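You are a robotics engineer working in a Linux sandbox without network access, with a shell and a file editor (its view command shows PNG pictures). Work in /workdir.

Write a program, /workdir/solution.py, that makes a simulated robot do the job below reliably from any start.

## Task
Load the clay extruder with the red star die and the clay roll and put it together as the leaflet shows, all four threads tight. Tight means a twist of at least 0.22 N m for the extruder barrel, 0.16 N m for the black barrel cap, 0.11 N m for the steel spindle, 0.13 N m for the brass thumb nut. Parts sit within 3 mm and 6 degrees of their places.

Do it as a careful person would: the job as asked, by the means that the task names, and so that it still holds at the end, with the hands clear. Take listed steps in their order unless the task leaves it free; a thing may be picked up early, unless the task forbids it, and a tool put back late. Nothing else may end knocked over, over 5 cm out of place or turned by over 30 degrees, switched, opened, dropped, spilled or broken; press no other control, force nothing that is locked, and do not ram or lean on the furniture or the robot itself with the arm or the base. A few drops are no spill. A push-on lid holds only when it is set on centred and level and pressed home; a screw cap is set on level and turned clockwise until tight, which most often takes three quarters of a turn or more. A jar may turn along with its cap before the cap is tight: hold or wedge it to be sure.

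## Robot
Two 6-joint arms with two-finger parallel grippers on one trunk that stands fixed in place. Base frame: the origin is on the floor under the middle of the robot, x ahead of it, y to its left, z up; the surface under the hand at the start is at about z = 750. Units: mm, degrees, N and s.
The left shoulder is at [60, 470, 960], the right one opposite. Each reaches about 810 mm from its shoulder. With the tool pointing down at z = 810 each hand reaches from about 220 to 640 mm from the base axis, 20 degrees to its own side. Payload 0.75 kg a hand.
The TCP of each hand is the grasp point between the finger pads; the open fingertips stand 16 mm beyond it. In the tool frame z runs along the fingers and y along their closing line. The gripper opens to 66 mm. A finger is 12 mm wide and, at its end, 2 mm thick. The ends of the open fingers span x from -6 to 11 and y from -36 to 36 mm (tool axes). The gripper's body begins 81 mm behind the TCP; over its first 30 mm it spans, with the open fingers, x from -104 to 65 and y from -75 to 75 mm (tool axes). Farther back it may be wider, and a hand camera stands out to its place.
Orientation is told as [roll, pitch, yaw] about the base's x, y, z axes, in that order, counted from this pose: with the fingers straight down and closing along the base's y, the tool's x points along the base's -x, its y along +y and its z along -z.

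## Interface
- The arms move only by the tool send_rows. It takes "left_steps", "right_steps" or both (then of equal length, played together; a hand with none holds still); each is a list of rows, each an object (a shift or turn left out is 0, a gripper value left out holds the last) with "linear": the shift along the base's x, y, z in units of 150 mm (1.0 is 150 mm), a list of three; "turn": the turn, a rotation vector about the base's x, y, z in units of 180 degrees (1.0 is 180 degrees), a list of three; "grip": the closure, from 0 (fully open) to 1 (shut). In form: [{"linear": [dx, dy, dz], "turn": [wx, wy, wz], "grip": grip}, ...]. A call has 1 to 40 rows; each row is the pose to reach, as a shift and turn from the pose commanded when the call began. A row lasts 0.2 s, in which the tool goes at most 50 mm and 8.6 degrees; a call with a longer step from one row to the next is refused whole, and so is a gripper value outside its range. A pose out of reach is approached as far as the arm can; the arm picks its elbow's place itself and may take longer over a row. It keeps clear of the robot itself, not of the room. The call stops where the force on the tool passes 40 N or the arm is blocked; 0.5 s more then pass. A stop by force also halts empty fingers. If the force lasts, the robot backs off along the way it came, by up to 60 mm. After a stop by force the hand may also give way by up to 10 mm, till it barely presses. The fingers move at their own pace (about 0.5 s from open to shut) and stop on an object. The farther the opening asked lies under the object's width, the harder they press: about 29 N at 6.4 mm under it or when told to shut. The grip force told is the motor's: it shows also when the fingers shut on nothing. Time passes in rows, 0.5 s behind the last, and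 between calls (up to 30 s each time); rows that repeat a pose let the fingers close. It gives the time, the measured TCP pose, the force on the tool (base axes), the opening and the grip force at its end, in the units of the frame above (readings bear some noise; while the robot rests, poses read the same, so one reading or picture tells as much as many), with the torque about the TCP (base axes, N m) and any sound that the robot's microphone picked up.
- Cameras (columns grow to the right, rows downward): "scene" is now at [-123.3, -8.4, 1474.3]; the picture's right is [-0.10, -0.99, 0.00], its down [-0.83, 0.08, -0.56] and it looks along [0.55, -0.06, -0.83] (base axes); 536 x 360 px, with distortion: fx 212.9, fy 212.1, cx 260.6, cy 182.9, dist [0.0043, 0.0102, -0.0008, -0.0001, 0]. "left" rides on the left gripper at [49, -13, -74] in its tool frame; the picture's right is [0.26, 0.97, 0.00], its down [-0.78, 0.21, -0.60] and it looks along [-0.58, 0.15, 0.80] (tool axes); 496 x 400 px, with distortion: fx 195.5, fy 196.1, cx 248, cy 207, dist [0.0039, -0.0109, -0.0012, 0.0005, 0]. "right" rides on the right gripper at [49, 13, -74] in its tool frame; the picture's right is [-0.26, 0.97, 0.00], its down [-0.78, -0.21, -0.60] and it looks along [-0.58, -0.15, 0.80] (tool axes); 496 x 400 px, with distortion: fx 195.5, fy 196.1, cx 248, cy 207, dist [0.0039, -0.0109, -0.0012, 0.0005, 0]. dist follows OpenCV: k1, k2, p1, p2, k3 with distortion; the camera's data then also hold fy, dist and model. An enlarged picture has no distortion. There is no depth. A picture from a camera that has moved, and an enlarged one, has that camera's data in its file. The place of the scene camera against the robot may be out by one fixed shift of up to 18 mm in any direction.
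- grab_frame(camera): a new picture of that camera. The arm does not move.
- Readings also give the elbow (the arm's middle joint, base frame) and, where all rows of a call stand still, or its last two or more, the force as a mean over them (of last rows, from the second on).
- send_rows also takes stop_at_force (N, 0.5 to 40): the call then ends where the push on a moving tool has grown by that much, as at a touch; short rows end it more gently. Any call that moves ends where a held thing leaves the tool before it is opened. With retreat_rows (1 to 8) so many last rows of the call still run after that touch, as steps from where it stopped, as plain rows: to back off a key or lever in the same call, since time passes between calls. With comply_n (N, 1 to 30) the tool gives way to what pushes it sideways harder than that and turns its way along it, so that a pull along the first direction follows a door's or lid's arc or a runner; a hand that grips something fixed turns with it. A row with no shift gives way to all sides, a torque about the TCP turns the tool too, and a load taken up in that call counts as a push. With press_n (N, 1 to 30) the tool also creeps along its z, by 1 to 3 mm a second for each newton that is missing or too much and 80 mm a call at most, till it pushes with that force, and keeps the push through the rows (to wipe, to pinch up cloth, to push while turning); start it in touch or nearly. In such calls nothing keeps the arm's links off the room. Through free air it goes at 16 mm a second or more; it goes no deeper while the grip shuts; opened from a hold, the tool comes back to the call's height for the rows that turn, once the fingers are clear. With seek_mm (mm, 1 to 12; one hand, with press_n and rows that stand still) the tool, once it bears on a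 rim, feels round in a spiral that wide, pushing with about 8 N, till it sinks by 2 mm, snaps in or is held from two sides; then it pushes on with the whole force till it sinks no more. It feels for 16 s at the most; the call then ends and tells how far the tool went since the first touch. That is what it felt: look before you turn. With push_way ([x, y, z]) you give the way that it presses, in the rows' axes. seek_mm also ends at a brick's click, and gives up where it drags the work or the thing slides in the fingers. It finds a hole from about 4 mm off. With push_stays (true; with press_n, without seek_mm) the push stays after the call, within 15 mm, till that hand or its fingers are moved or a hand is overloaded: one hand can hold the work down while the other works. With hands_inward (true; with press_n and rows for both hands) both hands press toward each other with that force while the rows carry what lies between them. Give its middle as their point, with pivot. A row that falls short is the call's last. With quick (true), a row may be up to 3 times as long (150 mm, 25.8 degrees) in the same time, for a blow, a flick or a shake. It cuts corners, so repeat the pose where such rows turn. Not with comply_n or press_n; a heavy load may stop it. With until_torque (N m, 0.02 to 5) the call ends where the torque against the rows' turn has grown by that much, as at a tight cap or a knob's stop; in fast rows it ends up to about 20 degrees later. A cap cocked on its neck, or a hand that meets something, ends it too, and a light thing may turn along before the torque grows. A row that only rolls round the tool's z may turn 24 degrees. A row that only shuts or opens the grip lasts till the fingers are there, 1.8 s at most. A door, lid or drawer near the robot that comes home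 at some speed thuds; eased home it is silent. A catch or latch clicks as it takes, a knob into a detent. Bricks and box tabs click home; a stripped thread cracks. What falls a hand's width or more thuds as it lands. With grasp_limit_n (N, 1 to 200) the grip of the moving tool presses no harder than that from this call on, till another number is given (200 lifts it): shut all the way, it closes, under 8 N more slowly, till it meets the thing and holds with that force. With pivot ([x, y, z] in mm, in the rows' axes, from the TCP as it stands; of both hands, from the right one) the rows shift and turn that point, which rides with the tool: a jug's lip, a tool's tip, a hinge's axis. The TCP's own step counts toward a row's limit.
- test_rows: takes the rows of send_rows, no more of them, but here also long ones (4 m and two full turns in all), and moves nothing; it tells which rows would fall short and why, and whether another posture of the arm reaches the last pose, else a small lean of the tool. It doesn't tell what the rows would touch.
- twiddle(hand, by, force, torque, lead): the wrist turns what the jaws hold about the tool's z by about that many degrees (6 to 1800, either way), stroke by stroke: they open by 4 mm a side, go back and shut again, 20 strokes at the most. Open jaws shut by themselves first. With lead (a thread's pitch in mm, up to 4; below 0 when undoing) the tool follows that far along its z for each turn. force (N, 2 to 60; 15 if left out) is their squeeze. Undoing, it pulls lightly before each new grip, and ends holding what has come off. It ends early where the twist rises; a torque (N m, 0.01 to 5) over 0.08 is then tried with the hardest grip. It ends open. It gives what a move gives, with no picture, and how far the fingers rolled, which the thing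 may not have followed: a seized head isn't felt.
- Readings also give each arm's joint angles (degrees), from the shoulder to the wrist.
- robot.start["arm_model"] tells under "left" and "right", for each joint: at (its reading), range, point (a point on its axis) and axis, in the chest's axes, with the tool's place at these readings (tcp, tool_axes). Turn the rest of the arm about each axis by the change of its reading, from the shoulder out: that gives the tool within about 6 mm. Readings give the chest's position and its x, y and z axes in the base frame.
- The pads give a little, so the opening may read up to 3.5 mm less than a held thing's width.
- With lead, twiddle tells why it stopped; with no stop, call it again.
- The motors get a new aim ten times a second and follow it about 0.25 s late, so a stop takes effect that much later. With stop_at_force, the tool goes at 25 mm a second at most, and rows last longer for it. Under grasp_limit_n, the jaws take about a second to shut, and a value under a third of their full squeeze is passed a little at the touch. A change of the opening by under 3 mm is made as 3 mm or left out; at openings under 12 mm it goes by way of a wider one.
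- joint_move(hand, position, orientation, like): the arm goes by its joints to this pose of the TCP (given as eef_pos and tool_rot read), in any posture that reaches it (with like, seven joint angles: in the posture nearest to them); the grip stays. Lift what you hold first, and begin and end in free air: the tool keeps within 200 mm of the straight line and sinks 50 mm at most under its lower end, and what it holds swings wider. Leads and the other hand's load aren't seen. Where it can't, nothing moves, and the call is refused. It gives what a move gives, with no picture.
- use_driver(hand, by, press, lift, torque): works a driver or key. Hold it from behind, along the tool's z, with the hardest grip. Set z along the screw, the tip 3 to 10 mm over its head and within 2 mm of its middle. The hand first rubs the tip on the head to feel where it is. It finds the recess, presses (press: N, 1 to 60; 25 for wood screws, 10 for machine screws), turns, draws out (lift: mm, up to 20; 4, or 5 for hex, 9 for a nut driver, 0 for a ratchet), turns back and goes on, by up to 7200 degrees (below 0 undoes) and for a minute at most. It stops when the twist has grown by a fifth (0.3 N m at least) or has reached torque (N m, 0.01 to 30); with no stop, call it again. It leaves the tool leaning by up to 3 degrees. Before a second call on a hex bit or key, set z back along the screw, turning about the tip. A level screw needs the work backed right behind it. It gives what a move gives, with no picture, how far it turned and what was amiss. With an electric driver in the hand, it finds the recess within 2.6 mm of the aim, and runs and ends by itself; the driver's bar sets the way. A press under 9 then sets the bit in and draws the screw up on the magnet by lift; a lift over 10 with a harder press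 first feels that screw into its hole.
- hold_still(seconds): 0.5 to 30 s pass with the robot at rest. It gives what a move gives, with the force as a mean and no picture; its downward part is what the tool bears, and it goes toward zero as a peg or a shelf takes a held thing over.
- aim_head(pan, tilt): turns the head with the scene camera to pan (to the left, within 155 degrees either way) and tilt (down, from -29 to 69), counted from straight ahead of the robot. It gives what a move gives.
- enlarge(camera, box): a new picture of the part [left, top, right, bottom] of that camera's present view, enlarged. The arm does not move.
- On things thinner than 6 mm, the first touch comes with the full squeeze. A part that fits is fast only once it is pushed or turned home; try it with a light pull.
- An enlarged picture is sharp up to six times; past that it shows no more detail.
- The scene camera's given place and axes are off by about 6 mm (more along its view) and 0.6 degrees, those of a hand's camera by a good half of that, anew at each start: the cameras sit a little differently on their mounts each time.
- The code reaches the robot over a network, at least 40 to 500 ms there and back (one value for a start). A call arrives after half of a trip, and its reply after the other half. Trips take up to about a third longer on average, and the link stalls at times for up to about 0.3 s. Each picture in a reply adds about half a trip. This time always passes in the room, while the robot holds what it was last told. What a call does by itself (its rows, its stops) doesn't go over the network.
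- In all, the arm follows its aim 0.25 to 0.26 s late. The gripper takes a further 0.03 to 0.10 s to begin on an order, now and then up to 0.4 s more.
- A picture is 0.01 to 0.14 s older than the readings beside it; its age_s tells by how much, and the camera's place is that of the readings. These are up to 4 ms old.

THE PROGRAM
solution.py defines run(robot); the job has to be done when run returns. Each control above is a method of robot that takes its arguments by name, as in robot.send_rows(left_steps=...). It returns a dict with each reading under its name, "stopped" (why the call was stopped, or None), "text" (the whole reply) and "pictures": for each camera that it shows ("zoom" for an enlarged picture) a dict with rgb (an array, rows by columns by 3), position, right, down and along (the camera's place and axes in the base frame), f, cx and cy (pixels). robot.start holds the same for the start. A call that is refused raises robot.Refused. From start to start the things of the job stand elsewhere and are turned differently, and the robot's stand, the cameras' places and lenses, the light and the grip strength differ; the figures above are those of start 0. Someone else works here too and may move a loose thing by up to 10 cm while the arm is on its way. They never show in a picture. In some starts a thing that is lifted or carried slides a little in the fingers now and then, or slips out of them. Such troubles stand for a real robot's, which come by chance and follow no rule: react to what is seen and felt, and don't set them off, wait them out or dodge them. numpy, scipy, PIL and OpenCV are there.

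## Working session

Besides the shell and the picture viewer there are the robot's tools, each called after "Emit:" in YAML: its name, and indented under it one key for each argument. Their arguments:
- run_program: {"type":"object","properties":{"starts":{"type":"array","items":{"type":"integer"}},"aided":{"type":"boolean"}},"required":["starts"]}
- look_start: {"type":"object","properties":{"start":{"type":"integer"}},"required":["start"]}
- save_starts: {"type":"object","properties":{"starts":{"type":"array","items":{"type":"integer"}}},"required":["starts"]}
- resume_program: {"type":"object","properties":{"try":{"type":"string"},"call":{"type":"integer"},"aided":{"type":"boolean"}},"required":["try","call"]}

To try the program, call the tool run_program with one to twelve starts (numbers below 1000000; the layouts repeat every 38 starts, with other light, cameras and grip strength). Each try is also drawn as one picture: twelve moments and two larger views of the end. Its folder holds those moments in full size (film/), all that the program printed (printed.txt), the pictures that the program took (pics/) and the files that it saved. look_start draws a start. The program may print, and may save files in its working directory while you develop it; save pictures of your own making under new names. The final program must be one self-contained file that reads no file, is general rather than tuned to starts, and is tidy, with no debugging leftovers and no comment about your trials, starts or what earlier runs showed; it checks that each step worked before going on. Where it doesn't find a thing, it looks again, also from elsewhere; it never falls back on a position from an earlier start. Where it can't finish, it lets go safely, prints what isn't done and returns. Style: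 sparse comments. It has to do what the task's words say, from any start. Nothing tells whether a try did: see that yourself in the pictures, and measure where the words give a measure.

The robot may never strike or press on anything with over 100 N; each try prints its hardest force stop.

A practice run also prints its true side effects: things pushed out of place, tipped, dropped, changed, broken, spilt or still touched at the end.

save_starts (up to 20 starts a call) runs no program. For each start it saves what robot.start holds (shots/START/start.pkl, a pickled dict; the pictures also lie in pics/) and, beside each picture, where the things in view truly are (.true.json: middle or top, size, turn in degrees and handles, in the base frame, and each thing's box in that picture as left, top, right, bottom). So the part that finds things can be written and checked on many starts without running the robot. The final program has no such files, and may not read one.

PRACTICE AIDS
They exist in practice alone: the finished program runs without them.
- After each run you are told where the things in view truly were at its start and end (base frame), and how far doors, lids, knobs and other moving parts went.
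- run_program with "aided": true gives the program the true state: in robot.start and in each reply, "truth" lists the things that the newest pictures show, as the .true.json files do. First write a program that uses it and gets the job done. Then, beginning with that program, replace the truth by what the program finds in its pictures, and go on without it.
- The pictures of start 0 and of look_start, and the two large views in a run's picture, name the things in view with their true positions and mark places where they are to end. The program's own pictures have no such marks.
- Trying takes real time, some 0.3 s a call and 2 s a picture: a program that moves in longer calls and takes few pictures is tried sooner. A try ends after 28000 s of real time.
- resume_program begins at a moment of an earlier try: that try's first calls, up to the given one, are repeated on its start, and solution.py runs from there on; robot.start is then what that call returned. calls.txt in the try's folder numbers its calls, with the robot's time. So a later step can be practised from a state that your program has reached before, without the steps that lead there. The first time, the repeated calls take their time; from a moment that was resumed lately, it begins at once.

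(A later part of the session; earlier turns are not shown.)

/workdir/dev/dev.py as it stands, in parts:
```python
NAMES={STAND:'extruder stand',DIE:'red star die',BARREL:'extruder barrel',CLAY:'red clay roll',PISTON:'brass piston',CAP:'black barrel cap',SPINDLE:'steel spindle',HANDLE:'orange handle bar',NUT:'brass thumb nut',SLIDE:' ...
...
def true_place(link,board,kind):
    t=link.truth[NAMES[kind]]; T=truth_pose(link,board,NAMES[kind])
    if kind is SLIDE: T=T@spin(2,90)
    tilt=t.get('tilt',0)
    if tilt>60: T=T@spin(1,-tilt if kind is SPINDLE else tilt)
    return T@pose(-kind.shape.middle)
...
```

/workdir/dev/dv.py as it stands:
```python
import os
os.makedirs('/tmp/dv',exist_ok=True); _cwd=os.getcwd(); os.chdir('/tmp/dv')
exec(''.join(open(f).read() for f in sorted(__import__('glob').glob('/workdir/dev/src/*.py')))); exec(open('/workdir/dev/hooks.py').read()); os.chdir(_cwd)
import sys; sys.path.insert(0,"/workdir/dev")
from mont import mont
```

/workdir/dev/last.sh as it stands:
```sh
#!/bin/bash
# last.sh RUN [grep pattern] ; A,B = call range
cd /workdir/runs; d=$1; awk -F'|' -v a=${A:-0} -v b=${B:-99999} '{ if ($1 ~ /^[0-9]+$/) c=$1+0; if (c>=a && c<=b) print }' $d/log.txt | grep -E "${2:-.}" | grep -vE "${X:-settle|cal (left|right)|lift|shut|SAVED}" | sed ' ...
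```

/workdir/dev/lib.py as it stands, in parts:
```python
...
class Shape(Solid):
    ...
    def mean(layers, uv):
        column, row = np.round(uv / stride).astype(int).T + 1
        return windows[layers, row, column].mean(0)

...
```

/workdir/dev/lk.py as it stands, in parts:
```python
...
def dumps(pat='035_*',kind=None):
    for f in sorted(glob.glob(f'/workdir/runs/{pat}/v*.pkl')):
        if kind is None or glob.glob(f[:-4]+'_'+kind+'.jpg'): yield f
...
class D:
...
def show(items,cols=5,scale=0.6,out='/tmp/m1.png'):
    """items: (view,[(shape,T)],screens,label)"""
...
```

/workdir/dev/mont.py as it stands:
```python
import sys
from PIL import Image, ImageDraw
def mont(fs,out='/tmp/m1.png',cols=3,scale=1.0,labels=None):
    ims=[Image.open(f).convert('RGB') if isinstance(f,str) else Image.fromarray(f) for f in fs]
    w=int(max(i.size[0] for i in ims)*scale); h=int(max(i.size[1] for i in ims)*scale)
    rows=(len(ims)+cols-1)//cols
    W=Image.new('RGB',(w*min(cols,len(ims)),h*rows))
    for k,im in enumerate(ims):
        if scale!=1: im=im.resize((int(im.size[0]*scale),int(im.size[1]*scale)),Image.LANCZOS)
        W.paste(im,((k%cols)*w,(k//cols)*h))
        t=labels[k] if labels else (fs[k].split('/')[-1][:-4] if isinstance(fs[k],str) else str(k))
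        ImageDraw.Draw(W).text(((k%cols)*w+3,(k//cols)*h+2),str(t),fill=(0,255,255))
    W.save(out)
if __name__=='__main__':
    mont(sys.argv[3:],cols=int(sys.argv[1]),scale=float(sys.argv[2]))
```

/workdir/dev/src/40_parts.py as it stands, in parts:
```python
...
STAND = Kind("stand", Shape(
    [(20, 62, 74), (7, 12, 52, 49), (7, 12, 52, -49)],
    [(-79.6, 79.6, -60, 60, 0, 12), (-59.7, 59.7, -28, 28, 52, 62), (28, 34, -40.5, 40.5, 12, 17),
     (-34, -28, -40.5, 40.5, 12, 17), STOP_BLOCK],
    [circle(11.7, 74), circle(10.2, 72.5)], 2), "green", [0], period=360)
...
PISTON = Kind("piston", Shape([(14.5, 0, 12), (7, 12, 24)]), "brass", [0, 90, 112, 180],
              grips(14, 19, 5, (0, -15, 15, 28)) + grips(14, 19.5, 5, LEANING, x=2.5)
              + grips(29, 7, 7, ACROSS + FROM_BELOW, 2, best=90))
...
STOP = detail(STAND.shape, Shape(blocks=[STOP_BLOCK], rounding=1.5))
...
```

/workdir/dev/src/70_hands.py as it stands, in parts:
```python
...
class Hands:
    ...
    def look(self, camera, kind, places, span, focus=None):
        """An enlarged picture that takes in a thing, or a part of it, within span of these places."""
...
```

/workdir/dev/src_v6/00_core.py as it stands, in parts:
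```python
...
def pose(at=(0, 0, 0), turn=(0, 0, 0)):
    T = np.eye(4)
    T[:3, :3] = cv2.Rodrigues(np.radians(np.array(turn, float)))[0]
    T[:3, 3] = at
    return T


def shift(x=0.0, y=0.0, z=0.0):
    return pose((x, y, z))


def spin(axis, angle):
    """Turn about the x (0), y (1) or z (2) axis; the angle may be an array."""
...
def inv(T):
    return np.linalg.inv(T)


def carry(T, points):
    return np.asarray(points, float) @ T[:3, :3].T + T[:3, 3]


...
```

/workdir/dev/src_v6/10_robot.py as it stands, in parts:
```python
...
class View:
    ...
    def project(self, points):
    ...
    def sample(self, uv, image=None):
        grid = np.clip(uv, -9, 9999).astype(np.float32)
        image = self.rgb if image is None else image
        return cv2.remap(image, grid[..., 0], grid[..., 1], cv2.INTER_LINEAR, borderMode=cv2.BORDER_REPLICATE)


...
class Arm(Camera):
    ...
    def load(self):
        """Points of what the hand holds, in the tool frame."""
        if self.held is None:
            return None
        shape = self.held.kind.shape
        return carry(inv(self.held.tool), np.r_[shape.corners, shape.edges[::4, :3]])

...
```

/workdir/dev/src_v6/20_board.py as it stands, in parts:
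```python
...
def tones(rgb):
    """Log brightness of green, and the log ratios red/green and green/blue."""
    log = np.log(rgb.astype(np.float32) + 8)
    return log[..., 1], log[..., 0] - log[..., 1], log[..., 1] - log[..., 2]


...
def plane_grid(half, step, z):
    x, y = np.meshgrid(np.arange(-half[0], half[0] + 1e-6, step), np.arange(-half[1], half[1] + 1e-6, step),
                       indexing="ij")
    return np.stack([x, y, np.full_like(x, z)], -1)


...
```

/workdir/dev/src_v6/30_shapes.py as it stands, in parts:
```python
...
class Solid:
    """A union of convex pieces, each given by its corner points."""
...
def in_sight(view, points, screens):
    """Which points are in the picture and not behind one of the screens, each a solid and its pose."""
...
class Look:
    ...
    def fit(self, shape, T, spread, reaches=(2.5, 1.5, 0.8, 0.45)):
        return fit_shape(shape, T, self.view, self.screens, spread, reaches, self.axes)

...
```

View /tmp/m1.png

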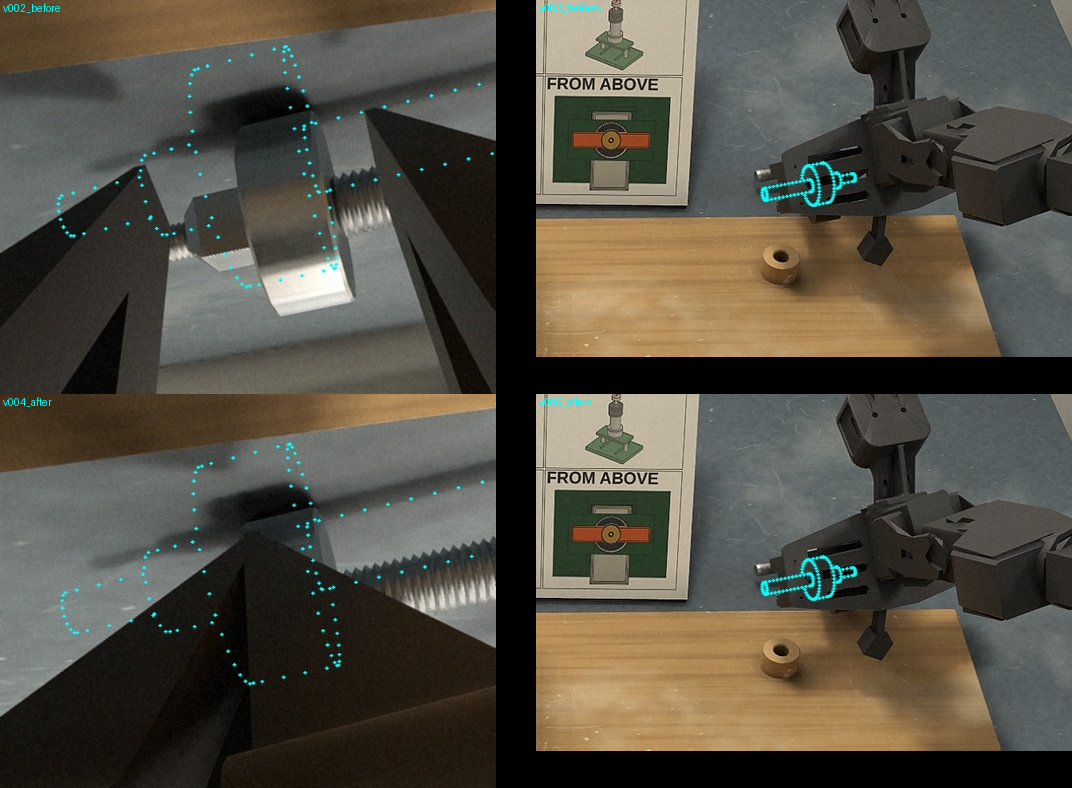

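```bash
cd /workdir/dev; cat > /tmp/q.py <<'E'
exec(open('/workdir/dev/lk.py').read())
def tr(run,n,kind):
    s=load(f'/workdir/runs/{run}/s{n:03d}.pkl'); t=s[-1][NAMES[kind]]; print(run,n,t['centre'],t['yaw'],t['tilt'])
for n in (30,32): tr('037_start54',n,PISTON)
for f in sorted(glob.glob('/workdir/runs/036_start14/s0[23]*.pkl')): tr('036_start14',int(f[-7:-4]),PISTON)
E
python3 /tmp/q.py; A=290 B=310 N=40 W=160 X=xxx ./last.sh 036_start14;  A=140 B=215 N=40 W=160 ./last.sh 037_start57; ./last.sh 037_start53 "TROUBLE|SAVED|plan|strokes|seek|fallen"
```

```text
037_start54 30 [649.0, 194.0, 772.0] -16.0 0
037_start54 32 [634.0, 252.0, 772.0] -17.0 0
036_start14 21 [471.0, 329.0, 772.0] 40.0 0
036_start14 27 [471.0, 329.0, 772.0] 40.0 0
036_start14 30 [471.0, 329.0, 772.0] 40.0 0
036_start14 32 [508.0, 255.0, 772.0] 45.0 0
036_start14 33 [508.0, 255.0, 772.0] 45.0 0
290|392 inspect clay roll 1.0 [-0. 0. 0.] 0.0 T(1,0) z84-140 yaw-106 tilt0
290|392 SAVED roll
291|392 absent piston 0.0
survey sta0.8 nut1.2 sli1.2 die1.2 die1.1 bar1.1 cap1.1 pis1.1 spi0.94
299|392 plan piston 6.0 3.5 left 28 [6.2 0. 30.6] None
303|406 look v31 piston 0.8 [0. 0. 0.] [-0.8 0.3 -0.6]
303|406 look v31 piston 0.8 wide [-0.9 0.3 -0.4]
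303|406 look v31 thumb nut 0.4 [0. 0. 0.] [0.4 0.2 0.1]
303|406 look v31 thumb nut 0.5 wide [-0.5 0.1 6.7]
306|411 settle [-0.4 0.1 -1.6] [-0. 0. 0.4 0.0 -0.7 0.1] [-0.0 0.1 0.1 0.1 -0.6 -0.0] [-0. -0. 0. 0. -0.0 -0.0]
307|412 settle [-1.2 0.3 -0.2] [0. 0. 0. -0.0 0.3 0.1] [-0.0 -0.0 0.1 -0.0 0.0 0.] [-0. -0. 0.1 0. -0.1 0.0]
308|413 shut 0.0 25.0
308|413 TROUBLE the fingers missed the piston fetch/pick Trouble
survey sta0.8 nut1.2 sli1.2 die1.2 bar1.2 die1.1 cap1.1 spi0.9 pis0.7 sta0.8 nut1.2 sli1.2 die1.2 die1.1 bar1.1 cap1.1 pis1.0 spi0.91
143|223 look v9 red star die 0.9 [0. -0.1 -0.] [-1.1 0.6 0.7]
144|223 inspect red star die 0.9 [-0.6 -1.0 0.6] 42.0 T(0,0) z66-84 yaw-63 tilt0
145|223 look v10 barrel 0.4 [0.1 0. 0.] [-3.4 1.3 -2.7]
145|223 absent barrel 0.42
survey sta0.5 nut1.2 rol1.2 die1.2 die1.2 sli1.1 cap1.1 bar0.9 spi0.9 pis0.9 bar0.39[886]
153|223 plan barrel 5.5 3.7 right -90 [-6. 0. 52.5] None
157|256 look v12 barrel 0.2 [-0. -0.2 0.] [0.1 0. 0.1]
157|256 look v12 barrel 0.2 wide [0.2 -0.3 0.2]
157|256 TROUBLE the barrel is not where it was fetch/pick/sight Trouble
survey sta0.5 die1.2 nut1.2 rol1.2 die1.2 sli1.1 cap1.0 bar1.0 spi0.9 pis0.9 bar0.39[537]
170|264 look v14 barrel 0.4 [0.1 0.1 0.] [-3.3 -0.4 -2.3]
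170|264 in place? barrel 0.41
survey sta0.5 die1.2 nut1.2 rol1.2 die1.2 sli1.1 cap1.1 bar0.9 spi0.9 pis0.9 bar0.41[887]
178|264 plan barrel 6.3 4.1 right -90 [-6. 0. 74.5] None
182|289 look v16 barrel 0.2 [-0.1 0.1 0.5] [-0.3 0.1 0.]
182|289 look v16 barrel 0.3 wide [-11.4 4.6 -0.]
182|289 TROUBLE the barrel is not where it was fetch/pick/sight Trouble
survey sta0.5 nut1.2 rol1.2 die1.2 die1.2 sli1.1 cap1.0 bar1.0 spi0.9 pis0.9 bar0.36[537]
195|298 look v18 barrel 0.4 [0. 0.1 0.] [-3.4 0.6 -2.8]
195|298 in place? barrel 0.43
survey sta0.5 nut1.2 rol1.2 die1.2 die1.2 sli1.1 cap1.0 bar0.9 spi0.9 pis0.9 bar0.41[538]
95|152 plan red star die 4.8 2.9 left -28 [-4.1 0. 26.7] None
147|206 plan barrel 5.0 3.2 left -105 [-6.4 0. 52.2] None
224|354 strokes left -28 4.2 90 [44.7 52.6 51.4 -24.5 59.4 59.2] [30.9 54.1 48.3 25.4 62.5 -63.0]
282|482 plan clay roll 4.6 2.8 left -28 [-3.6 0. 59.8] None
338|550 plan piston 6.1 3.5 left 28 [6.2 0. 30.6] None
397|623 plan barrel cap 12.4 4.2 right -52 [-4.3 0. 30.7] None
434|692 strokes left -40 4.5 90 [48.1 45.0 53.8 -37.4 62.2 69.2] [28.6 43.2 57.3 36.8 58.4 -66.5]
490|822 plan spindle 6.9 3.6 right -105 [-8.3 0. 44.7] None
531|896 strokes left -40 4.5 90 [48.4 43.4 47.5 -35.3 68.7 64.1] [28.5 41.3 51.3 34.4 64.9 -61.5]
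598|1056 plan handle bar 15.9 4.5 right 0 [-0. 0. 18.] [363. -119. 778.]
627|1103 plan handle bar 10.0 4.5 left 34 [7.3 0. 18.1] None
696|1174 plan thumb nut 10.0 4.7 left -28 [-4.1 0. 20.2] None
730|1235 strokes left -40 5.0 70 [46.9 37.7 52.8 -31.2 62.9 53.8] [30.2 35.8 56.2 29.3 59.0 -49.5]
814|1495 plan catch slide 40.7 32.7 left 0 [-0. 0. 20.] [363. 81. 780.]
830|1528 TROUBLE the left arm: stopped (left hand): the held thing left the tool; the commanded pose is now the measured one fetch/put_down/go/swing/c
852|1539 plan catch slide 41.6 32.7 left 0 [-0. 0. 20.] [363. 81. 780.]
885|1584 plan catch slide 34.8 32.7 left -52 [-53.4 0. 21.7] None
1052|1809 TROUBLE the catch slide is not seated inspect Trouble
1068|1809 plan catch slide 7.3 4.8 left -40 [-51.8 0. 22.9] None
```

```bash
cd /workdir/dev; A=715 B=860 N=90 W=130 X="settle|lift|shut|^survey" ./last.sh 037_start53; cd ../runs; python3 ../dev/mont.py 1 0.9 037_start57/v011*.jpg 037_start57/v019*.jpg; grep -h "^survey" 037_start57/log.txt | head -12 | cut -c1-150
```

```text
717|1219 look v87 thumb nut 1.0 [0.2 0.1 -0.] [0.1 -0.1 -0.1]
717|1219 short 0.0
720|1222 over [-0.1 -0.3 9.3] [-0.0 0.1 -0.1]
721|1224 down 0 [-0.8 0.3 3.8] [-0.0 0.1 -0.0] [17.4 -14.7 4.4]
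722|1225 down 0 [-0.1 0.6 0.0] [-0.0 0.0 -0.0] [16.1 -13.1 5.6]
725|1228 look v88 thumb nut 1.0 [0.3 0.4 -0.] [0.1 -0.1 -0.]
726|1228 rest [-0.0 0.4 0.0] 0.4 T(0,0) z230-244 yaw-125 tilt0
730|1235 strokes left -40 5.0 70 [46.9 37.7 52.8 -31.2 62.9 53.8] [30.2 35.8 56.2 29.3 59.0 -49.5]
735|1241 look v89 thumb nut 0.9 [0. 0. -0.] [-0.3 0.4 -0.1]
740|1252 stroke 2052.8 25.5 0.1 0.0 [-0.3 0.2 2.0] 
741|1259 stroke 1982.8 25.8 0.2 0.0 [-0.6 0.0 -0.4] 
742|1266 stroke 1912.8 25.5 0.1 0.0 [-0.4 -0.2 -1.0] 
743|1273 stroke 1842.8 25.8 0.1 0.0 [-0.5 0.1 -0.5] 
744|1280 stroke 1772.8 25.5 0.1 0.0 [-0.5 0.2 -0.0] 
745|1287 stroke 1702.8 25.5 0.1 0.0 [-0.4 0.2 -0.1] 
746|1294 stroke 1632.8 25.8 0.1 -0.0 [-0.5 0.2 0.4] 
747|1301 stroke 1562.8 25.5 0.1 -0.0 [-0.5 0.5 -0.3] 
748|1308 stroke 1492.8 26.0 0.1 0.0 [-0.2 0.4 -0.0] 
749|1315 stroke 1422.8 25.5 0.1 -0.0 [-0.3 0.1 -0.3] 
750|1323 stroke 1352.8 26.0 0.1 -0.0 [-0.2 0.1 -0.2] 
751|1330 stroke 1282.8 25.5 0.1 -0.0 [-0.3 0.4 0.3] 
752|1337 stroke 1212.8 26.0 0.1 0.0 [-0.3 -0.0 -0.2] 
753|1344 stroke 1142.8 25.5 0.1 -0.0 [-0.3 -0.1 -0.3] 
754|1352 stroke 1072.8 25.8 0.1 0.0 [-0.2 0.3 0.1] 
755|1359 stroke 1002.8 25.5 0.1 0.0 [-0.1 -0.1 0.1] 
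756|1366 stroke 932.8 25.5 0.1 0.0 [-0.3 -0.1 0.1] 
757|1373 stroke 862.8 25.8 0.1 -0.0 [-0.2 0.3 -0.0] 
758|1380 stroke 792.8 25.5 0.1 -0.0 [-0.1 0.5 -0.1] 
759|1388 stroke 722.8 26.0 0.1 0.0 [0.0 0.3 -0.0] 
760|1394 stroke 652.8 25.5 0.1 0.0 [-0.0 0.3 -0.2] 
761|1402 stroke 582.8 26.0 0.1 0.0 [-0.1 0.0 -0.5] 
762|1409 stroke 512.8 25.5 0.1 -0.0 [0.0 0.4 -0.1] 
763|1417 stroke 442.8 26.0 0.1 -0.0 [-0.2 0.2 -0.3] 
764|1424 stroke 372.8 25.5 0.2 0.0 [-0.1 0.1 -0.0] 
765|1431 stroke 302.8 25.8 0.1 -0.0 [-0.1 0.3 0.1] 
766|1438 stroke 232.8 25.5 0.1 -0.0 [-0.0 0.0 0.5] 
767|1445 stroke 162.8 25.5 0.1 -0.0 [-0.3 0.1 -0.4] 
768|1452 stroke 92.8 25.8 0.1 -0.0 [-0.2 0.2 -0.1] 
770|1459 stroke 22.8 25.5 0.1 0.0 [-0.0 0.4 0.4] T(0,0) z225-238 yaw-88 tilt0
772|1465 stroke 12.8 26.0 0.1 0.0 [-1.0 -0.5 -0.6] T(0,0) z225-238 yaw-97 tilt0
774|1467 stroke 2.8 25.8 0.1 -0.0 [-1.1 0. -0.7] T(0,0) z225-238 yaw-107 tilt0
776|1469 stroke -7.1 25.8 0.2 0.0 [-0.8 0.1 -0.6] T(0,0) z225-238 yaw-117 tilt0
778|1470 stroke -17.1 25.8 0.1 0.0 [-0.2 -0.3 -0.5] T(0,1) z225-238 yaw-123 tilt0
780|1472 stroke -27.1 25.5 0.2 0.0 [-0.6 0.5 -0.1] T(0,0) z225-238 yaw-128 tilt0
782|1474 stroke -37.1 25.5 0.3 0.2 [-0.4 0.6 -0.1] T(0,0) z225-238 yaw-134 tilt0
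784|1476 stroke -47.1 25.5 0.1 0.0 [-0.1 -0.2 -0.0] T(0,0) z225-238 yaw-134 tilt0
786|1482 stroke -57.1 25.5 0.3 0.1 [-0.5 -0.2 0.1] T(0,0) z225-238 yaw-134 tilt0
788|1484 stroke -67.1 25.5 0.3 0.1 [-0.6 -0.0 0.0] T(0,1) z225-238 yaw-134 tilt0
790|1486 stroke -77.1 25.5 0.2 0.0 [-0.6 0.0 0.2] T(0,0) z225-238 yaw-134 tilt0
804|1495 look v91 thumb nut 1.0 [-0. -0.1 0.] [-0. -0.2 -0.5]
805|1495 inspect thumb nut 1.0 [-0.1 0.1 -0.5] 0.0 T(0,0) z225-238 yaw-134 tilt0
805|1495 SAVED nut
806|1495 look v92 stand 0.8 [0. 0. -0.] [0.1 -0. -0.]
806|1495 absent catch slide 0.13810937
814|1495 plan catch slide 40.7 32.7 left 0 [-0. 0. 20.] [363. 81. 780.]
819|1512 look v94 catch slide 1.0 [-0. 0.1 -0.1] [0.5 0.5 -0.1]
827|1524 look v95 catch slide 0.6 [-0.5 0.6 -0.4] [2.3 -4. 0.5]
829|1525 look v96 catch slide 0.8 wide [0.7 -0.9 -6.4]
 # 830 joint_move stopped: stopped (left hand): the held thing left the tool; the commanded pose is now the measured one
830|1528 TROUBLE the left arm: stopped (left hand): the held thing left the tool; the commanded pose is now the measured one fetch
852|1539 plan catch slide 41.6 32.7 left 0 [-0. 0. 20.] [363. 81. 780.]
857|1555 look v99 catch slide 0.9 [-0.2 1. 0.1] [3.7 1.7 0.2]
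survey sta0.51 nut1.00 die0.98 die0.97 sli0.93 rol0.91 cap0.85 bar0.76 pis0.65 spi0.50[562] bar0.37[869] die0.35
survey sta0.49 nut1.25 die1.23 die1.22 sli1.19 rol1.15 cap1.06 bar1.00 pis0.92 spi0.45[564] bar0.41[874] die0.36
survey sta0.51 nut1.25 rol1.23 die1.23 die1.21 sli1.18 cap1.08 bar0.98 pis0.90 spi0.74 bar0.38[884]
survey sta0.50 nut1.25 rol1.23 die1.23 die1.22 sli1.18 cap1.10 bar0.98 spi0.92 pis0.91 bar0.39[886]
survey sta0.50 die1.25 nut1.25 rol1.23 die1.21 sli1.17 cap1.08 bar1.01 spi0.99 pis0.90 bar0.39[537]
survey sta0.51 die1.25 nut1.25 rol1.23 die1.21 sli1.17 cap1.10 bar0.99 spi0.94 pis0.91 bar0.41[887]
survey sta0.51 nut1.25 rol1.23 die1.23 die1.21 sli1.18 cap1.09 bar1.00 spi0.97 pis0.91 bar0.36[537]
survey sta0.50 nut1.25 rol1.23 die1.23 die1.21 sli1.18 cap1.07 bar0.99 spi0.93 pis0.91 bar0.41[538]
survey sta0.55 nut1.25 rol1.23 die1.23 sli1.18 cap1.09 die1.06 bar0.98 pis0.90 spi0.88
survey sta0.56 nut1.25 rol1.23 die1.23 sli1.17 cap1.09 die1.06 bar0.98 pis0.90 spi0.84
survey sta0.55 nut1.25 die1.23 sli1.18 cap1.08 die1.05 bar0.97 pis0.91 spi0.90
survey sta0.55 die1.25 nut1.25 sli1.22 cap1.08 die1.05 bar1.01 pis0.92 spi0.88
```

View /tmp/m1.png

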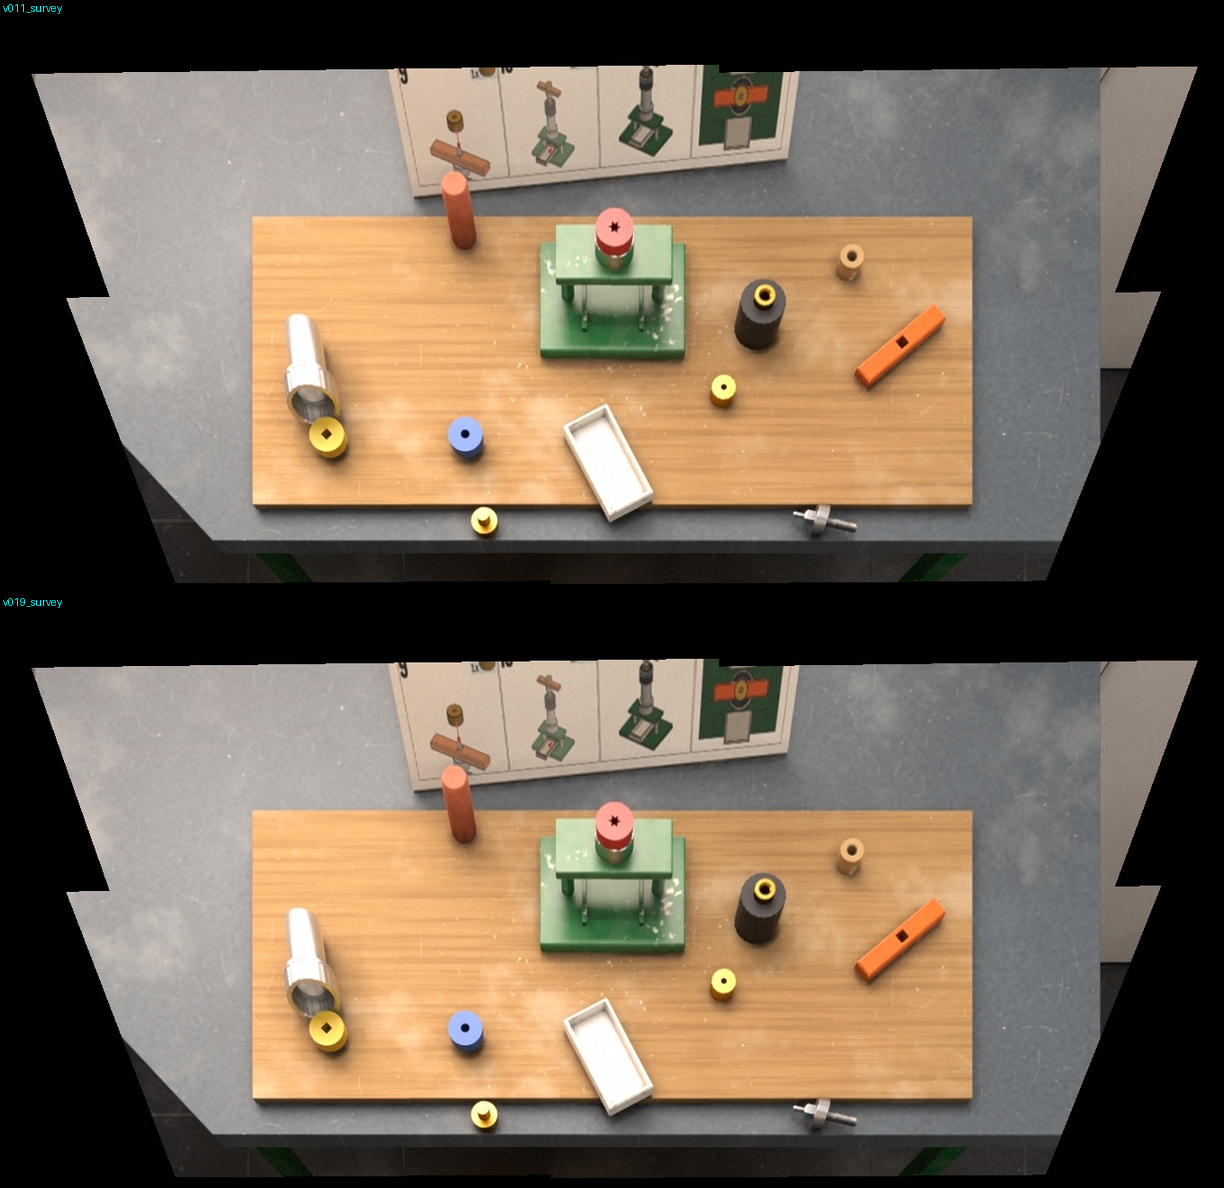

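```bash
cd /workdir/dev; A=880 B=1100 N=70 W=130 X="settle|lift|shut|^survey|look v.* catch" ./last.sh 037_start53; grep -h "^survey" ../runs/037_start53/log.txt | cut -c1-16 | paste -s; cat bench.py; cat src/20_board.py | sed -n 1,60p
```

```text
885|1584 plan catch slide 34.8 32.7 left -52 [-53.4 0. 21.7] None
888|1592 look v103 stand 0.7 [-0. 0. -0.1] [-0.7 0.8 0.2]
888|1592 stop 0.2 0.29
904|1613 placing 13.1 [62.5 39.3 98.3 -78. 45.3 122.8]
915|1623 short 0.0
923|1635 over [-6.1 -4.4 10.8] [-0.7 0.3 -0.6]
924|1636 down 0 [-2.6 -5.0 6.3] [0.1 -0.2 -0.8] [-13.8 9.8 7.4]
925|1638 down 0 [1.0 -0.4 1.4] [0.2 -0.2 -0.4] [-9.8 8. 6.5]
926|1639 down 0 [2.0 -0.5 1.5] [0.1 -0.5 0.0] [-9.9 9. 6.6]
928|1642 slide 4 -0.8 [0.9 -23.0 14.0] [8.2 -10.8 -7.1] T(26,2) z16-42 yaw89 tilt5
930|1645 slide 8 1.7 [1.3 -20.5 14.7] [7.8 -9.7 -5.1] T(23,2) z16-43 yaw89 tilt5
932|1648 slide 12 3.9 [3.9 -18.3 15.0] [6.6 -8.2 -7.1] T(21,5) z17-43 yaw89 tilt5
934|1650 slide 16 6.8 [6.2 -15.3 15.1] [7.1 -7.5 -7.3] T(18,7) z17-43 yaw90 tilt5
936|1653 slide 20 11.7 [5.0 -10.4 15.1] [6.6 -9.1 -6.3] T(14,6) z17-42 yaw89 tilt5
938|1656 slide 24 16.5 [5.0 -5.8 15.1] [6.6 -8.5 -6.3] T(9,6) z16-43 yaw89 tilt5
940|1659 slide 28 20.3 [4.0 -1.9 14.4] [6. -9.3 -6.3] T(5,5) z16-42 yaw89 tilt5
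942|1662 slide 32 24.2 [4.7 1.9 14.0] [6.9 -9.3 -7.1] T(1,6) z16-42 yaw89 tilt5
946|1664 rest [-14.2 4.2 8.5] 4.1 T(2,4) z16-42 yaw89 tilt5
950|1672 placing 13.4 [62.1 39.8 98.4 -80.4 45.1 124.5]
954|1676 short 0.0
967|1693 over [-4.5 -4.9 13.3] [-0.3 -0.0 -0.6]
968|1695 down 0 [-1.7 -5.5 10.8] [0.0 -0.5 -0.6] [-12.9 8.5 8.2]
969|1696 down 0 [-1.1 -5.2 9.6] [0.2 -0.5 -0.7] [-10.6 8.1 7.2]
970|1700 down 1 [1.4 2.7 6.0] [0.1 -0.1 0.0] [-8.3 9.2 3.5]
971|1701 down 0 [1.8 -1.2 5.0] [0.1 -0.8 -0.2] [-9.6 6.4 7.]
972|1705 down 1 [1.8 -1.7 3.9] [-0.0 -0.2 -0.6] [-6.6 7.7 4.]
973|1707 down 0 [1.7 -0.4 2.3] [0.0 -0.4 0.0] [-9.7 8. 7.7]
974|1708 down 0 [2.1 -0.8 2.3] [-0.1 -0.6 0.0] [-7.2 4.2 7.6]
976|1710 slide 4 0.9 [0.7 -23.9 14.] [8.7 -11.8 -8.3] T(25,0) z12-42 yaw88 tilt7
978|1713 slide 8 5.0 [0.6 -19.7 13.6] [8.2 -11.6 -7.9] T(21,0) z12-42 yaw88 tilt7
980|1716 slide 12 7.5 [0.7 -17.3 13.4] [8.4 -11.1 -7.5] T(18,0) z12-42 yaw88 tilt7
982|1719 slide 16 11.7 [0.8 -13.0 13.2] [8.1 -10. -8.6] T(14,0) z12-41 yaw88 tilt7
984|1722 slide 20 16.2 [0.7 -8.5 14.0] [5.7 -8.2 -7.3] T(10,0) z12-42 yaw88 tilt7
986|1725 slide 24 19.8 [0.8 -5.0 13.5] [6.8 -10.6 -7.4] T(6,-1) z12-42 yaw88 tilt7
988|1728 slide 28 23.9 [1.2 -0.9 13.4] [7. -10.6 -7.3] T(2,0) z12-42 yaw88 tilt7
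990|1730 slide 32 27.0 [1.8 2.2 13.1] [7.9 -8.8 -8.] T(-1,0) z12-41 yaw88 tilt7
994|1733 rest [-17.1 1.3 -2.4] 0.4 T(-2,0) z12-42 yaw88 tilt7
998|1741 placing 20.8 [63.4 40.6 99.5 93.6 -48.6 -49.0]
1011|1764 short 0.0
1020|1778 over [-11.9 -12.1 11.1] [-0.7 0.0 -1.3]
1021|1780 down 0 [-11.7 -11.8 1.0] [0.1 0.4 -1.2] [-20.9 12.6 6.6]
1023|1782 slide 4 11.0 [-11.8 -10.9 12.3] [-2.8 -10. -4.4] T(-14,-1) z12-28 yaw89 tilt0
1025|1785 slide 8 11.0 [-11.5 -11.1 12.8] [3.7 -10.3 -8.8] T(-14,-1) z12-28 yaw89 tilt0
1027|1788 slide 12 11.2 [-8.7 -10.9 13.6] [5.3 -9.9 -7.5] T(-14,2) z12-29 yaw89 tilt0
1029|1790 slide 16 12.0 [-7.4 -10.1 16.8] [8.1 -9.8 -7.5] T(-15,3) z16-32 yaw89 tilt0
1031|1793 slide 20 12.0 [-1.8 -10.3 17.9] [6.6 -8.6 -6.6] T(-15,8) z16-34 yaw90 tilt1
1035|1796 rest [-5. -1.5 3.9] 0.5 T(-15,8) z16-34 yaw90 tilt1
1051|1809 look v115 stand 0.8 [0. 0. -0.] [0.1 -0. 0.]
1052|1809 inspect catch slide 0.9305847 [1.9 3.0 0.] -7.5 T(-15,8) z12-34 yaw90 tilt6
1052|1809 TROUBLE the catch slide is not seated inspect Trouble
1068|1809 plan catch slide 7.3 4.8 left -40 [-51.8 0. 22.9] None
1072|1834 look v118 stand 0.8 [0. 0.1 0.] [-0.1 0.9 -0.]
1072|1834 stop 0.4 0.15
1087|1854 placing 1.8 [57.2 39.2 91.7 -56.6 37.3 100.3]
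1091|1858 short 0.0
1094|1863 over [-0.1 0.5 8.7] [-0.1 -0.1 0.3]
1095|1864 down 0 [-0.2 0.3 1.4] [0.1 0.1 0.1] [-6.4 8.6 4.6]
1096|1866 down 0 [0.6 0.0 -0.1] [-0.3 -0.3 0.2] [-0.3 -1.5 5.3]
1098|1868 slide 4 4.0 [-0.1 -22.9 11.7] [-7.9 7.4 3.2] T(-24,1) z12-28 yaw90 tilt0
1100|1871 slide 8 8.4 [0.3 -18.4 11.7] [-8.8 9.8 5.7] T(-20,0) z12-28 yaw89 tilt0
survey sta0.78 r	survey sta0.79 d	survey sta0.78 d	survey sta0.78 d	survey sta0.84 d	survey sta0.81 r	survey sta0.83 d	survey sta0.83 d	survey sta0.82 d	survey sta0.81 d	survey sta0.82 d	survey sta0.82 d	survey sta0.80 d	survey sta0.80 d	survey sta0.81 d	survey sta0.82 d	survey sta0.80 d	survey sta0.83 d	survey sta0.83 d	survey sta0.83 d	survey sta0.81 d	survey sta0.71 d	survey sta0.87 d	survey sta0.96 d
exec(open('/workdir/dev/dv.py').read()); exec(open('/workdir/dev/dev.py').read())
import glob,json
note=lambda *a:None
def cases(which='*'):
    """(name, view, wood, room, built, true places)"""
    for f in sorted(glob.glob('/workdir/runs/012_start*/tiles.pkl')):
        name=f.split('/')[3]
        if which not in('*','first') and which not in name: continue
        s=int(f.split('start')[1].split('/')[0]); st=load(f); link=st[0]; board=[x for x in st if isinstance(x,Board)][0]
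        for g in glob.glob(f'/workdir/shots/{s}/pics/*.true.json'):
            T=json.load(open(g))
            for t in (T if isinstance(T,list) else T['things']): link.truth.setdefault(t['name'],t)
        view=top_view(board.tiles,board.frame)
        yield name,view,np.median(view.rgb[250:550,300:1060][woody(view.rgb[250:550,300:1060])],0),Room(board.frame,()),[],{k:true_place(link,board,k) for k in NAMES if NAMES[k] in link.truth}
    for f in sorted(glob.glob('/workdir/runs/0[3-9]*/s0*.pkl')+glob.glob('/workdir/runs/[1-9]*/s0*.pkl')):
        name=f[14:-4]
        if which=='first' and not name.endswith('s000') or which not in('*','first') and which not in name: continue
        try: d,wood,frame,fixed,places,built,truth_=load(f)
        except Exception as e: continue
        view=object.__new__(View); view.__dict__.update(d); room=Room(frame,()); room.fixed=[x for x in fixed if x[0].radius<400 or x[0] is LEAFLET]; room.places=places
        link=type('L',(),{'truth':truth_}); board=type('B',(),{'frame':frame})
        if truth_: yield name,view,wood,room,built,{k:true_place(link,board,k) for k in NAMES if NAMES[k] in truth_}
def run_case(view,wood,room,built,true):
    sv=Survey(room,view,wood); out={}
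    if not built:
        sv.find_leaflet(); sc,T=sv.find(STAND)[:2]; out[STAND]=(sc,T); sv.explain(STAND.shape,T)
    for k in built: sv.explain(k.shape,room.places[k])
    room.places={}
    scores={}
    global note
    note=lambda tag,k,sc,T:scores.__setitem__(k,sc)
    for k,T in sv.find_all([k for k in LOOSE if k not in built],0.3).items(): out[k]=(scores[k],T)
    return sv,out
if __name__=='__main__':
  for n,(name,view,wood,room,built,true) in enumerate(cases(sys.argv[1])):
    if len(sys.argv)>2 and n%2!=int(sys.argv[2]): continue
    t0=time.time(); sv,out=run_case(view,wood,room,built,true); o=[]
    for k in [STAND]*(not built)+[k for k in LOOSE if k not in built]:
        nm=k.name.split()[-1][:3] if 'die' not in k.name else k.name[:3]
        if k not in out: o.append(nm+'MISS'); continue
        sc,T=out[k]; e=norm(carry(T,k.shape.middle)-carry(true[k],k.shape.middle)) if k in true else 0
        if e>4 or sc<0.7: o.append(f"{nm}{sc:.2f}"+(f"[{e:.0f}]" if e>4 else ''))
    print(name,*o,f"{time.time()-t0:.0f}s",flush=True)


# ---------------------------------------------------------------- the board as a map

def tones(rgb):
    """Log brightness of green, and the log ratios red/green and green/blue."""
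    log = np.log(rgb.astype(np.float32) + 8)
    return log[..., 1], log[..., 0] - log[..., 1], log[..., 1] - log[..., 2]


def woody(rgb):
    light, red, yellow = tones(cv2.GaussianBlur(rgb, (0, 0), 0.8))
    return ((light > 3.8) & (red > 0.07) & (red < 0.5) & (yellow > 0.12) & (yellow < 0.75)
            & (red < 1.1 * yellow + 0.05) & (red > 0.3 * yellow))


def erode(mask, size):
    return cv2.erode(mask.astype(np.uint8), np.ones((size, size), np.uint8)) > 0


def masked_blur(image, mask, sigma):
    mask = mask.astype(np.float32)
    return cv2.GaussianBlur(image * mask, (0, 0), sigma) / np.maximum(cv2.GaussianBlur(mask, (0, 0), sigma), 1e-3)


def grain(image, mask, sigma):
    """Band-passed texture of even contrast."""
    band = masked_blur(image, mask, sigma) - masked_blur(image, mask, 3 * sigma)
    weight = cv2.blur(mask.astype(np.float32), (31, 31))
    power = cv2.blur(band * band * mask, (31, 31)) / np.maximum(weight, 1e-3)
    return band / (np.sqrt(np.maximum(power, 0)) + 0.003)


def plane_grid(half, step, z):
    x, y = np.meshgrid(np.arange(-half[0], half[0] + 1e-6, step), np.arange(-half[1], half[1] + 1e-6, step),
                       indexing="ij")
    return np.stack([x, y, np.full_like(x, z)], -1)


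class Board:
    """Finds the board, fixes the scene camera by its edges and keeps a top view of its grain."""

    CELL = 1.25

    def __init__(self, head):
        self.frame = self.find(head.wide())
        self.tiles = self.tiles_of(head)
        self.fit_edges(head)
        local = plane_grid(BOARD_HALF + 50, self.CELL, 0.0)
        self.grid = carry(self.frame, local)
        self.top = np.zeros(local.shape, np.uint8)
        best = np.zeros(local.shape[:2])
        for tile in self.tiles:
            uv = tile.project(self.grid)
            better = tile.margin(uv) > best
            self.top[better], best[better] = tile.sample(uv)[better], tile.margin(uv)[better]
        self.bare = erode(woody(self.top) & (np.abs(local[..., :2]) < BOARD_HALF).all(-1), 3)

    def colour(self, view):
        seen = view.sample(view.project(self.grid[::4, ::4]))
```

```bash
cd /workdir/dev; cat > /tmp/st.py <<'E'
exec(open('/workdir/dev/lk.py').read())
items=[];seen=set()
for f in dumps('03[67]_*','stand'):
    d=D(f); run=f.split('/')[-2]
    if d.by!='find_rails' or run in seen: continue
    seen.add(run)
    a,b=(d.look.fit(STOP,d.T@spin(2,t),(0.1,0.1,0.2,0.5,0.5,0.3),(1.5,0.8,0.4))[0] for t in (0,180))
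    items.append((d.view,[],d.screens,f'{d.name} {a:.2f} {b:.2f}'))
show(items[:20],5,0.55)
E
python3 /tmp/st.py
```

```text
(no output)
```

View /tmp/m1.png

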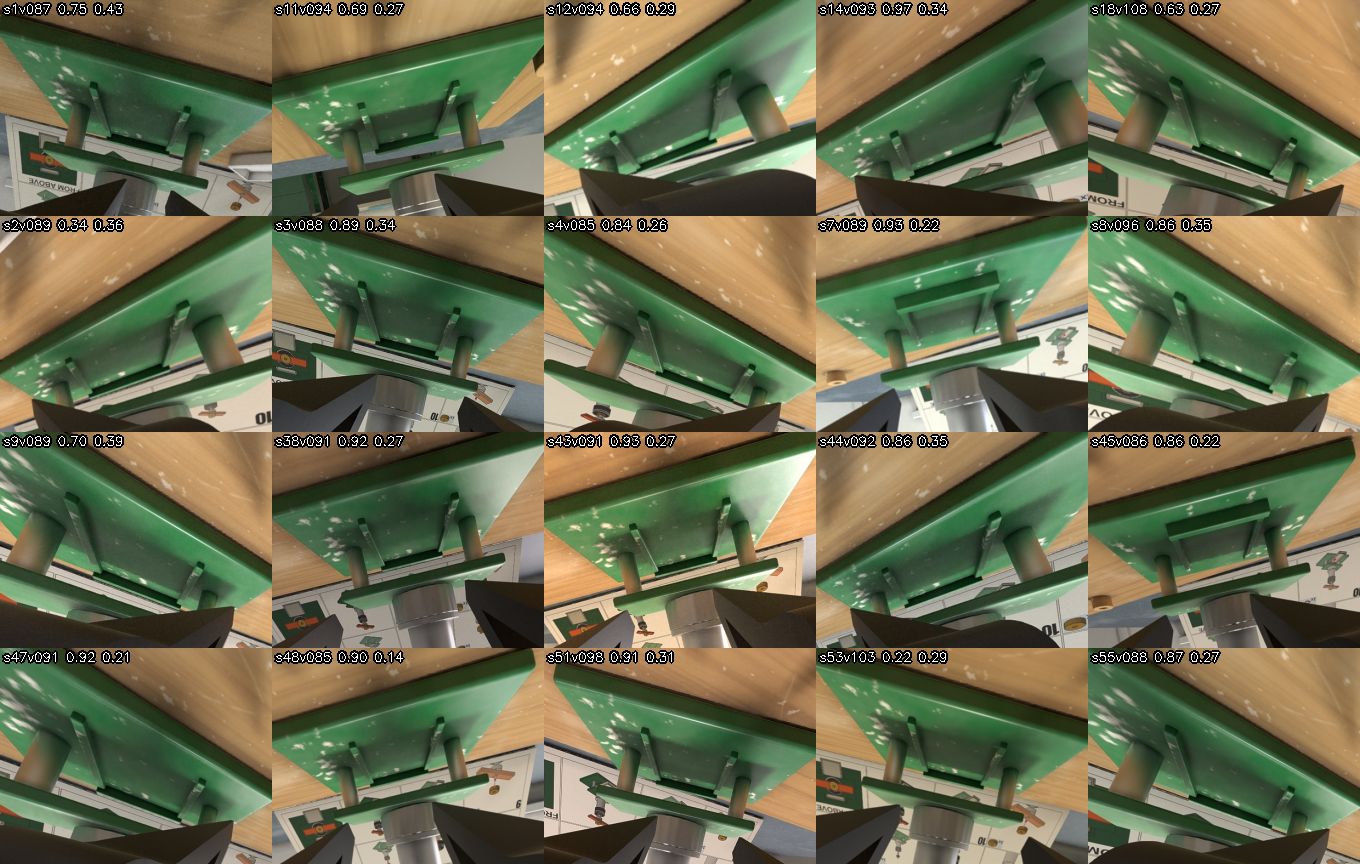

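```bash
cd /workdir/dev; cat > /tmp/st.py <<'E'
exec(open('/workdir/dev/lk.py').read())
def stop_step(view,screens,stand):
    eye=carry(inv(stand),view.eye)
    y=40.5 if eye[1]<43 else 46.0
    bands=[carry(stand@pose((0,y,z),(90,0,0)),plane_grid((22,1.5),1.0,0.0)).reshape(-1,3) for z in (15.5,8.5)]
    vis=[in_sight(view,carry(stand@shift(0,yy,z),plane_grid((22,0),1.0,0.0)).reshape(-1,3),screens+[(BRIDGE,stand)]).mean() for yy,z in ((y,15.5),(y,8.5))]
    a,b=(np.median(tones(view.sample(view.project(p)[None]))[0]) for p in bands)
    return round(float(b-a),2),round(min(vis),1)
BRIDGE=Solid(STAND.shape.pieces[:3]+STAND.shape.pieces[4:5])
out=collections.defaultdict(list)
for f in dumps('03[567]_*','stand'):
    d=D(f); run=f.split('/')[-2]
    if d.by not in('find_rails','find_slide') or len(out[run])>=2 or d.by in [o[0] for o in out[run]]: continue
    s=load(f'/workdir/runs/{run}/s000.pkl'); 
    link=type('L',(),{'truth':s[-1]}); board=type('B',(),{'frame':s[2]}); t=true_place(link,board,STAND)
    T=d.T if d.T[:3,0]@t[:3,0]>0 else d.T@spin(2,180)
    out[run].append((d.by,d.name,*[stop_step(d.view,d.screens,T@spin(2,a)) for a in (0,180)]))
for r,o in out.items():
    if o: print(r,*[f'{x[0][5:]} {x[2]} {x[3]}' for x in o])
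E
python3 /tmp/st.py | sed 's/np.float64//g'
```

```text
035_start0 rails (1.28, (1.0)) (0.1, (1.0))
035_start10 rails (1.11, (1.0)) (0.05, (1.0))
035_start13 rails (1.21, (1.0)) (0.14, (1.0))
035_start16 rails (1.22, (1.0)) (0.17, (1.0))
035_start17 rails (1.22, (1.0)) (0.16, (1.0))
035_start18 rails (1.23, (1.0)) (0.18, (1.0))
035_start19 rails (1.24, (1.0)) (0.16, (1.0))
035_start4 rails (1.23, (1.0)) (0.2, (1.0))
035_start5 rails (1.12, (1.0)) (0.18, (1.0))
035_start6 rails (1.2, (1.0)) (0.13, (1.0))
035_start7 rails (0.62, (1.0)) (-0.11, (1.0))
036_start1 slide (-0.01, (0.0)) (0.04, (1.0)) rails (1.15, (1.0)) (0.06, (1.0))
036_start11 slide (0.12, (0.0)) (0.02, (1.0)) rails (0.65, (1.0)) (0.06, (1.0))
036_start12 slide (0.02, (0.0)) (0.1, (1.0)) rails (1.29, (1.0)) (0.19, (1.0))
036_start14 slide (-0.02, (0.0)) (0.14, (1.0)) rails (1.25, (1.0)) (0.22, (1.0))
036_start18 slide (-0.0, (0.0)) (0.13, (1.0)) rails (1.21, (1.0)) (0.19, (1.0))
036_start2 slide (-0.05, (0.0)) (0.17, (1.0)) rails (1.18, (1.0)) (0.2, (1.0))
036_start3 slide (-0.05, (0.0)) (0.07, (1.0)) rails (1.24, (1.0)) (0.12, (1.0))
036_start4 slide (-0.02, (0.0)) (0.13, (1.0)) rails (1.25, (1.0)) (0.21, (1.0))
036_start7 slide (0.49, (1.0)) (-0.27, (0.0)) rails (0.62, (1.0)) (-0.11, (1.0))
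036_start8 slide (-0.01, (0.0)) (0.18, (1.0)) rails (1.19, (1.0)) (0.23, (1.0))
036_start9 slide (0.01, (0.0)) (0.12, (1.0)) rails (1.2, (1.0)) (0.2, (1.0))
037_start38 slide (-0.08, (0.0)) (0.07, (1.0)) rails (1.16, (1.0)) (0.11, (1.0))
037_start43 slide (-0.0, (0.0)) (0.05, (1.0)) rails (1.17, (1.0)) (0.09, (1.0))
037_start44 slide (-0.04, (0.0)) (0.14, (1.0)) rails (1.23, (1.0)) (0.2, (1.0))
037_start45 slide (0.73, (1.0)) (-0.1, (0.0)) rails (0.83, (1.0)) (-0.07, (1.0))
037_start47 slide (-0.01, (0.0)) (0.05, (1.0)) rails (0.99, (1.0)) (0.06, (1.0))
037_start48 slide (-0.06, (0.0)) (0.07, (1.0)) rails (1.2, (1.0)) (0.08, (1.0))
037_start51 slide (0.01, (0.0)) (0.09, (1.0)) rails (1.19, (1.0)) (0.13, (1.0))
037_start53 slide (0.05, (0.0)) (0.15, (1.0)) rails (1.21, (1.0)) (0.23, (1.0))
037_start55 slide (-0.08, (0.0)) (0.15, (1.0)) rails (1.15, (1.0)) (0.2, (1.0))
037_start56 slide (-0.01, (0.0)) (0.13, (1.0)) rails (1.17, (1.0)) (0.2, (1.0))
037_start57 slide (-0.03, (0.0)) (0.1, (1.0)) rails (1.11, (1.0)) (0.09, (1.0))
```

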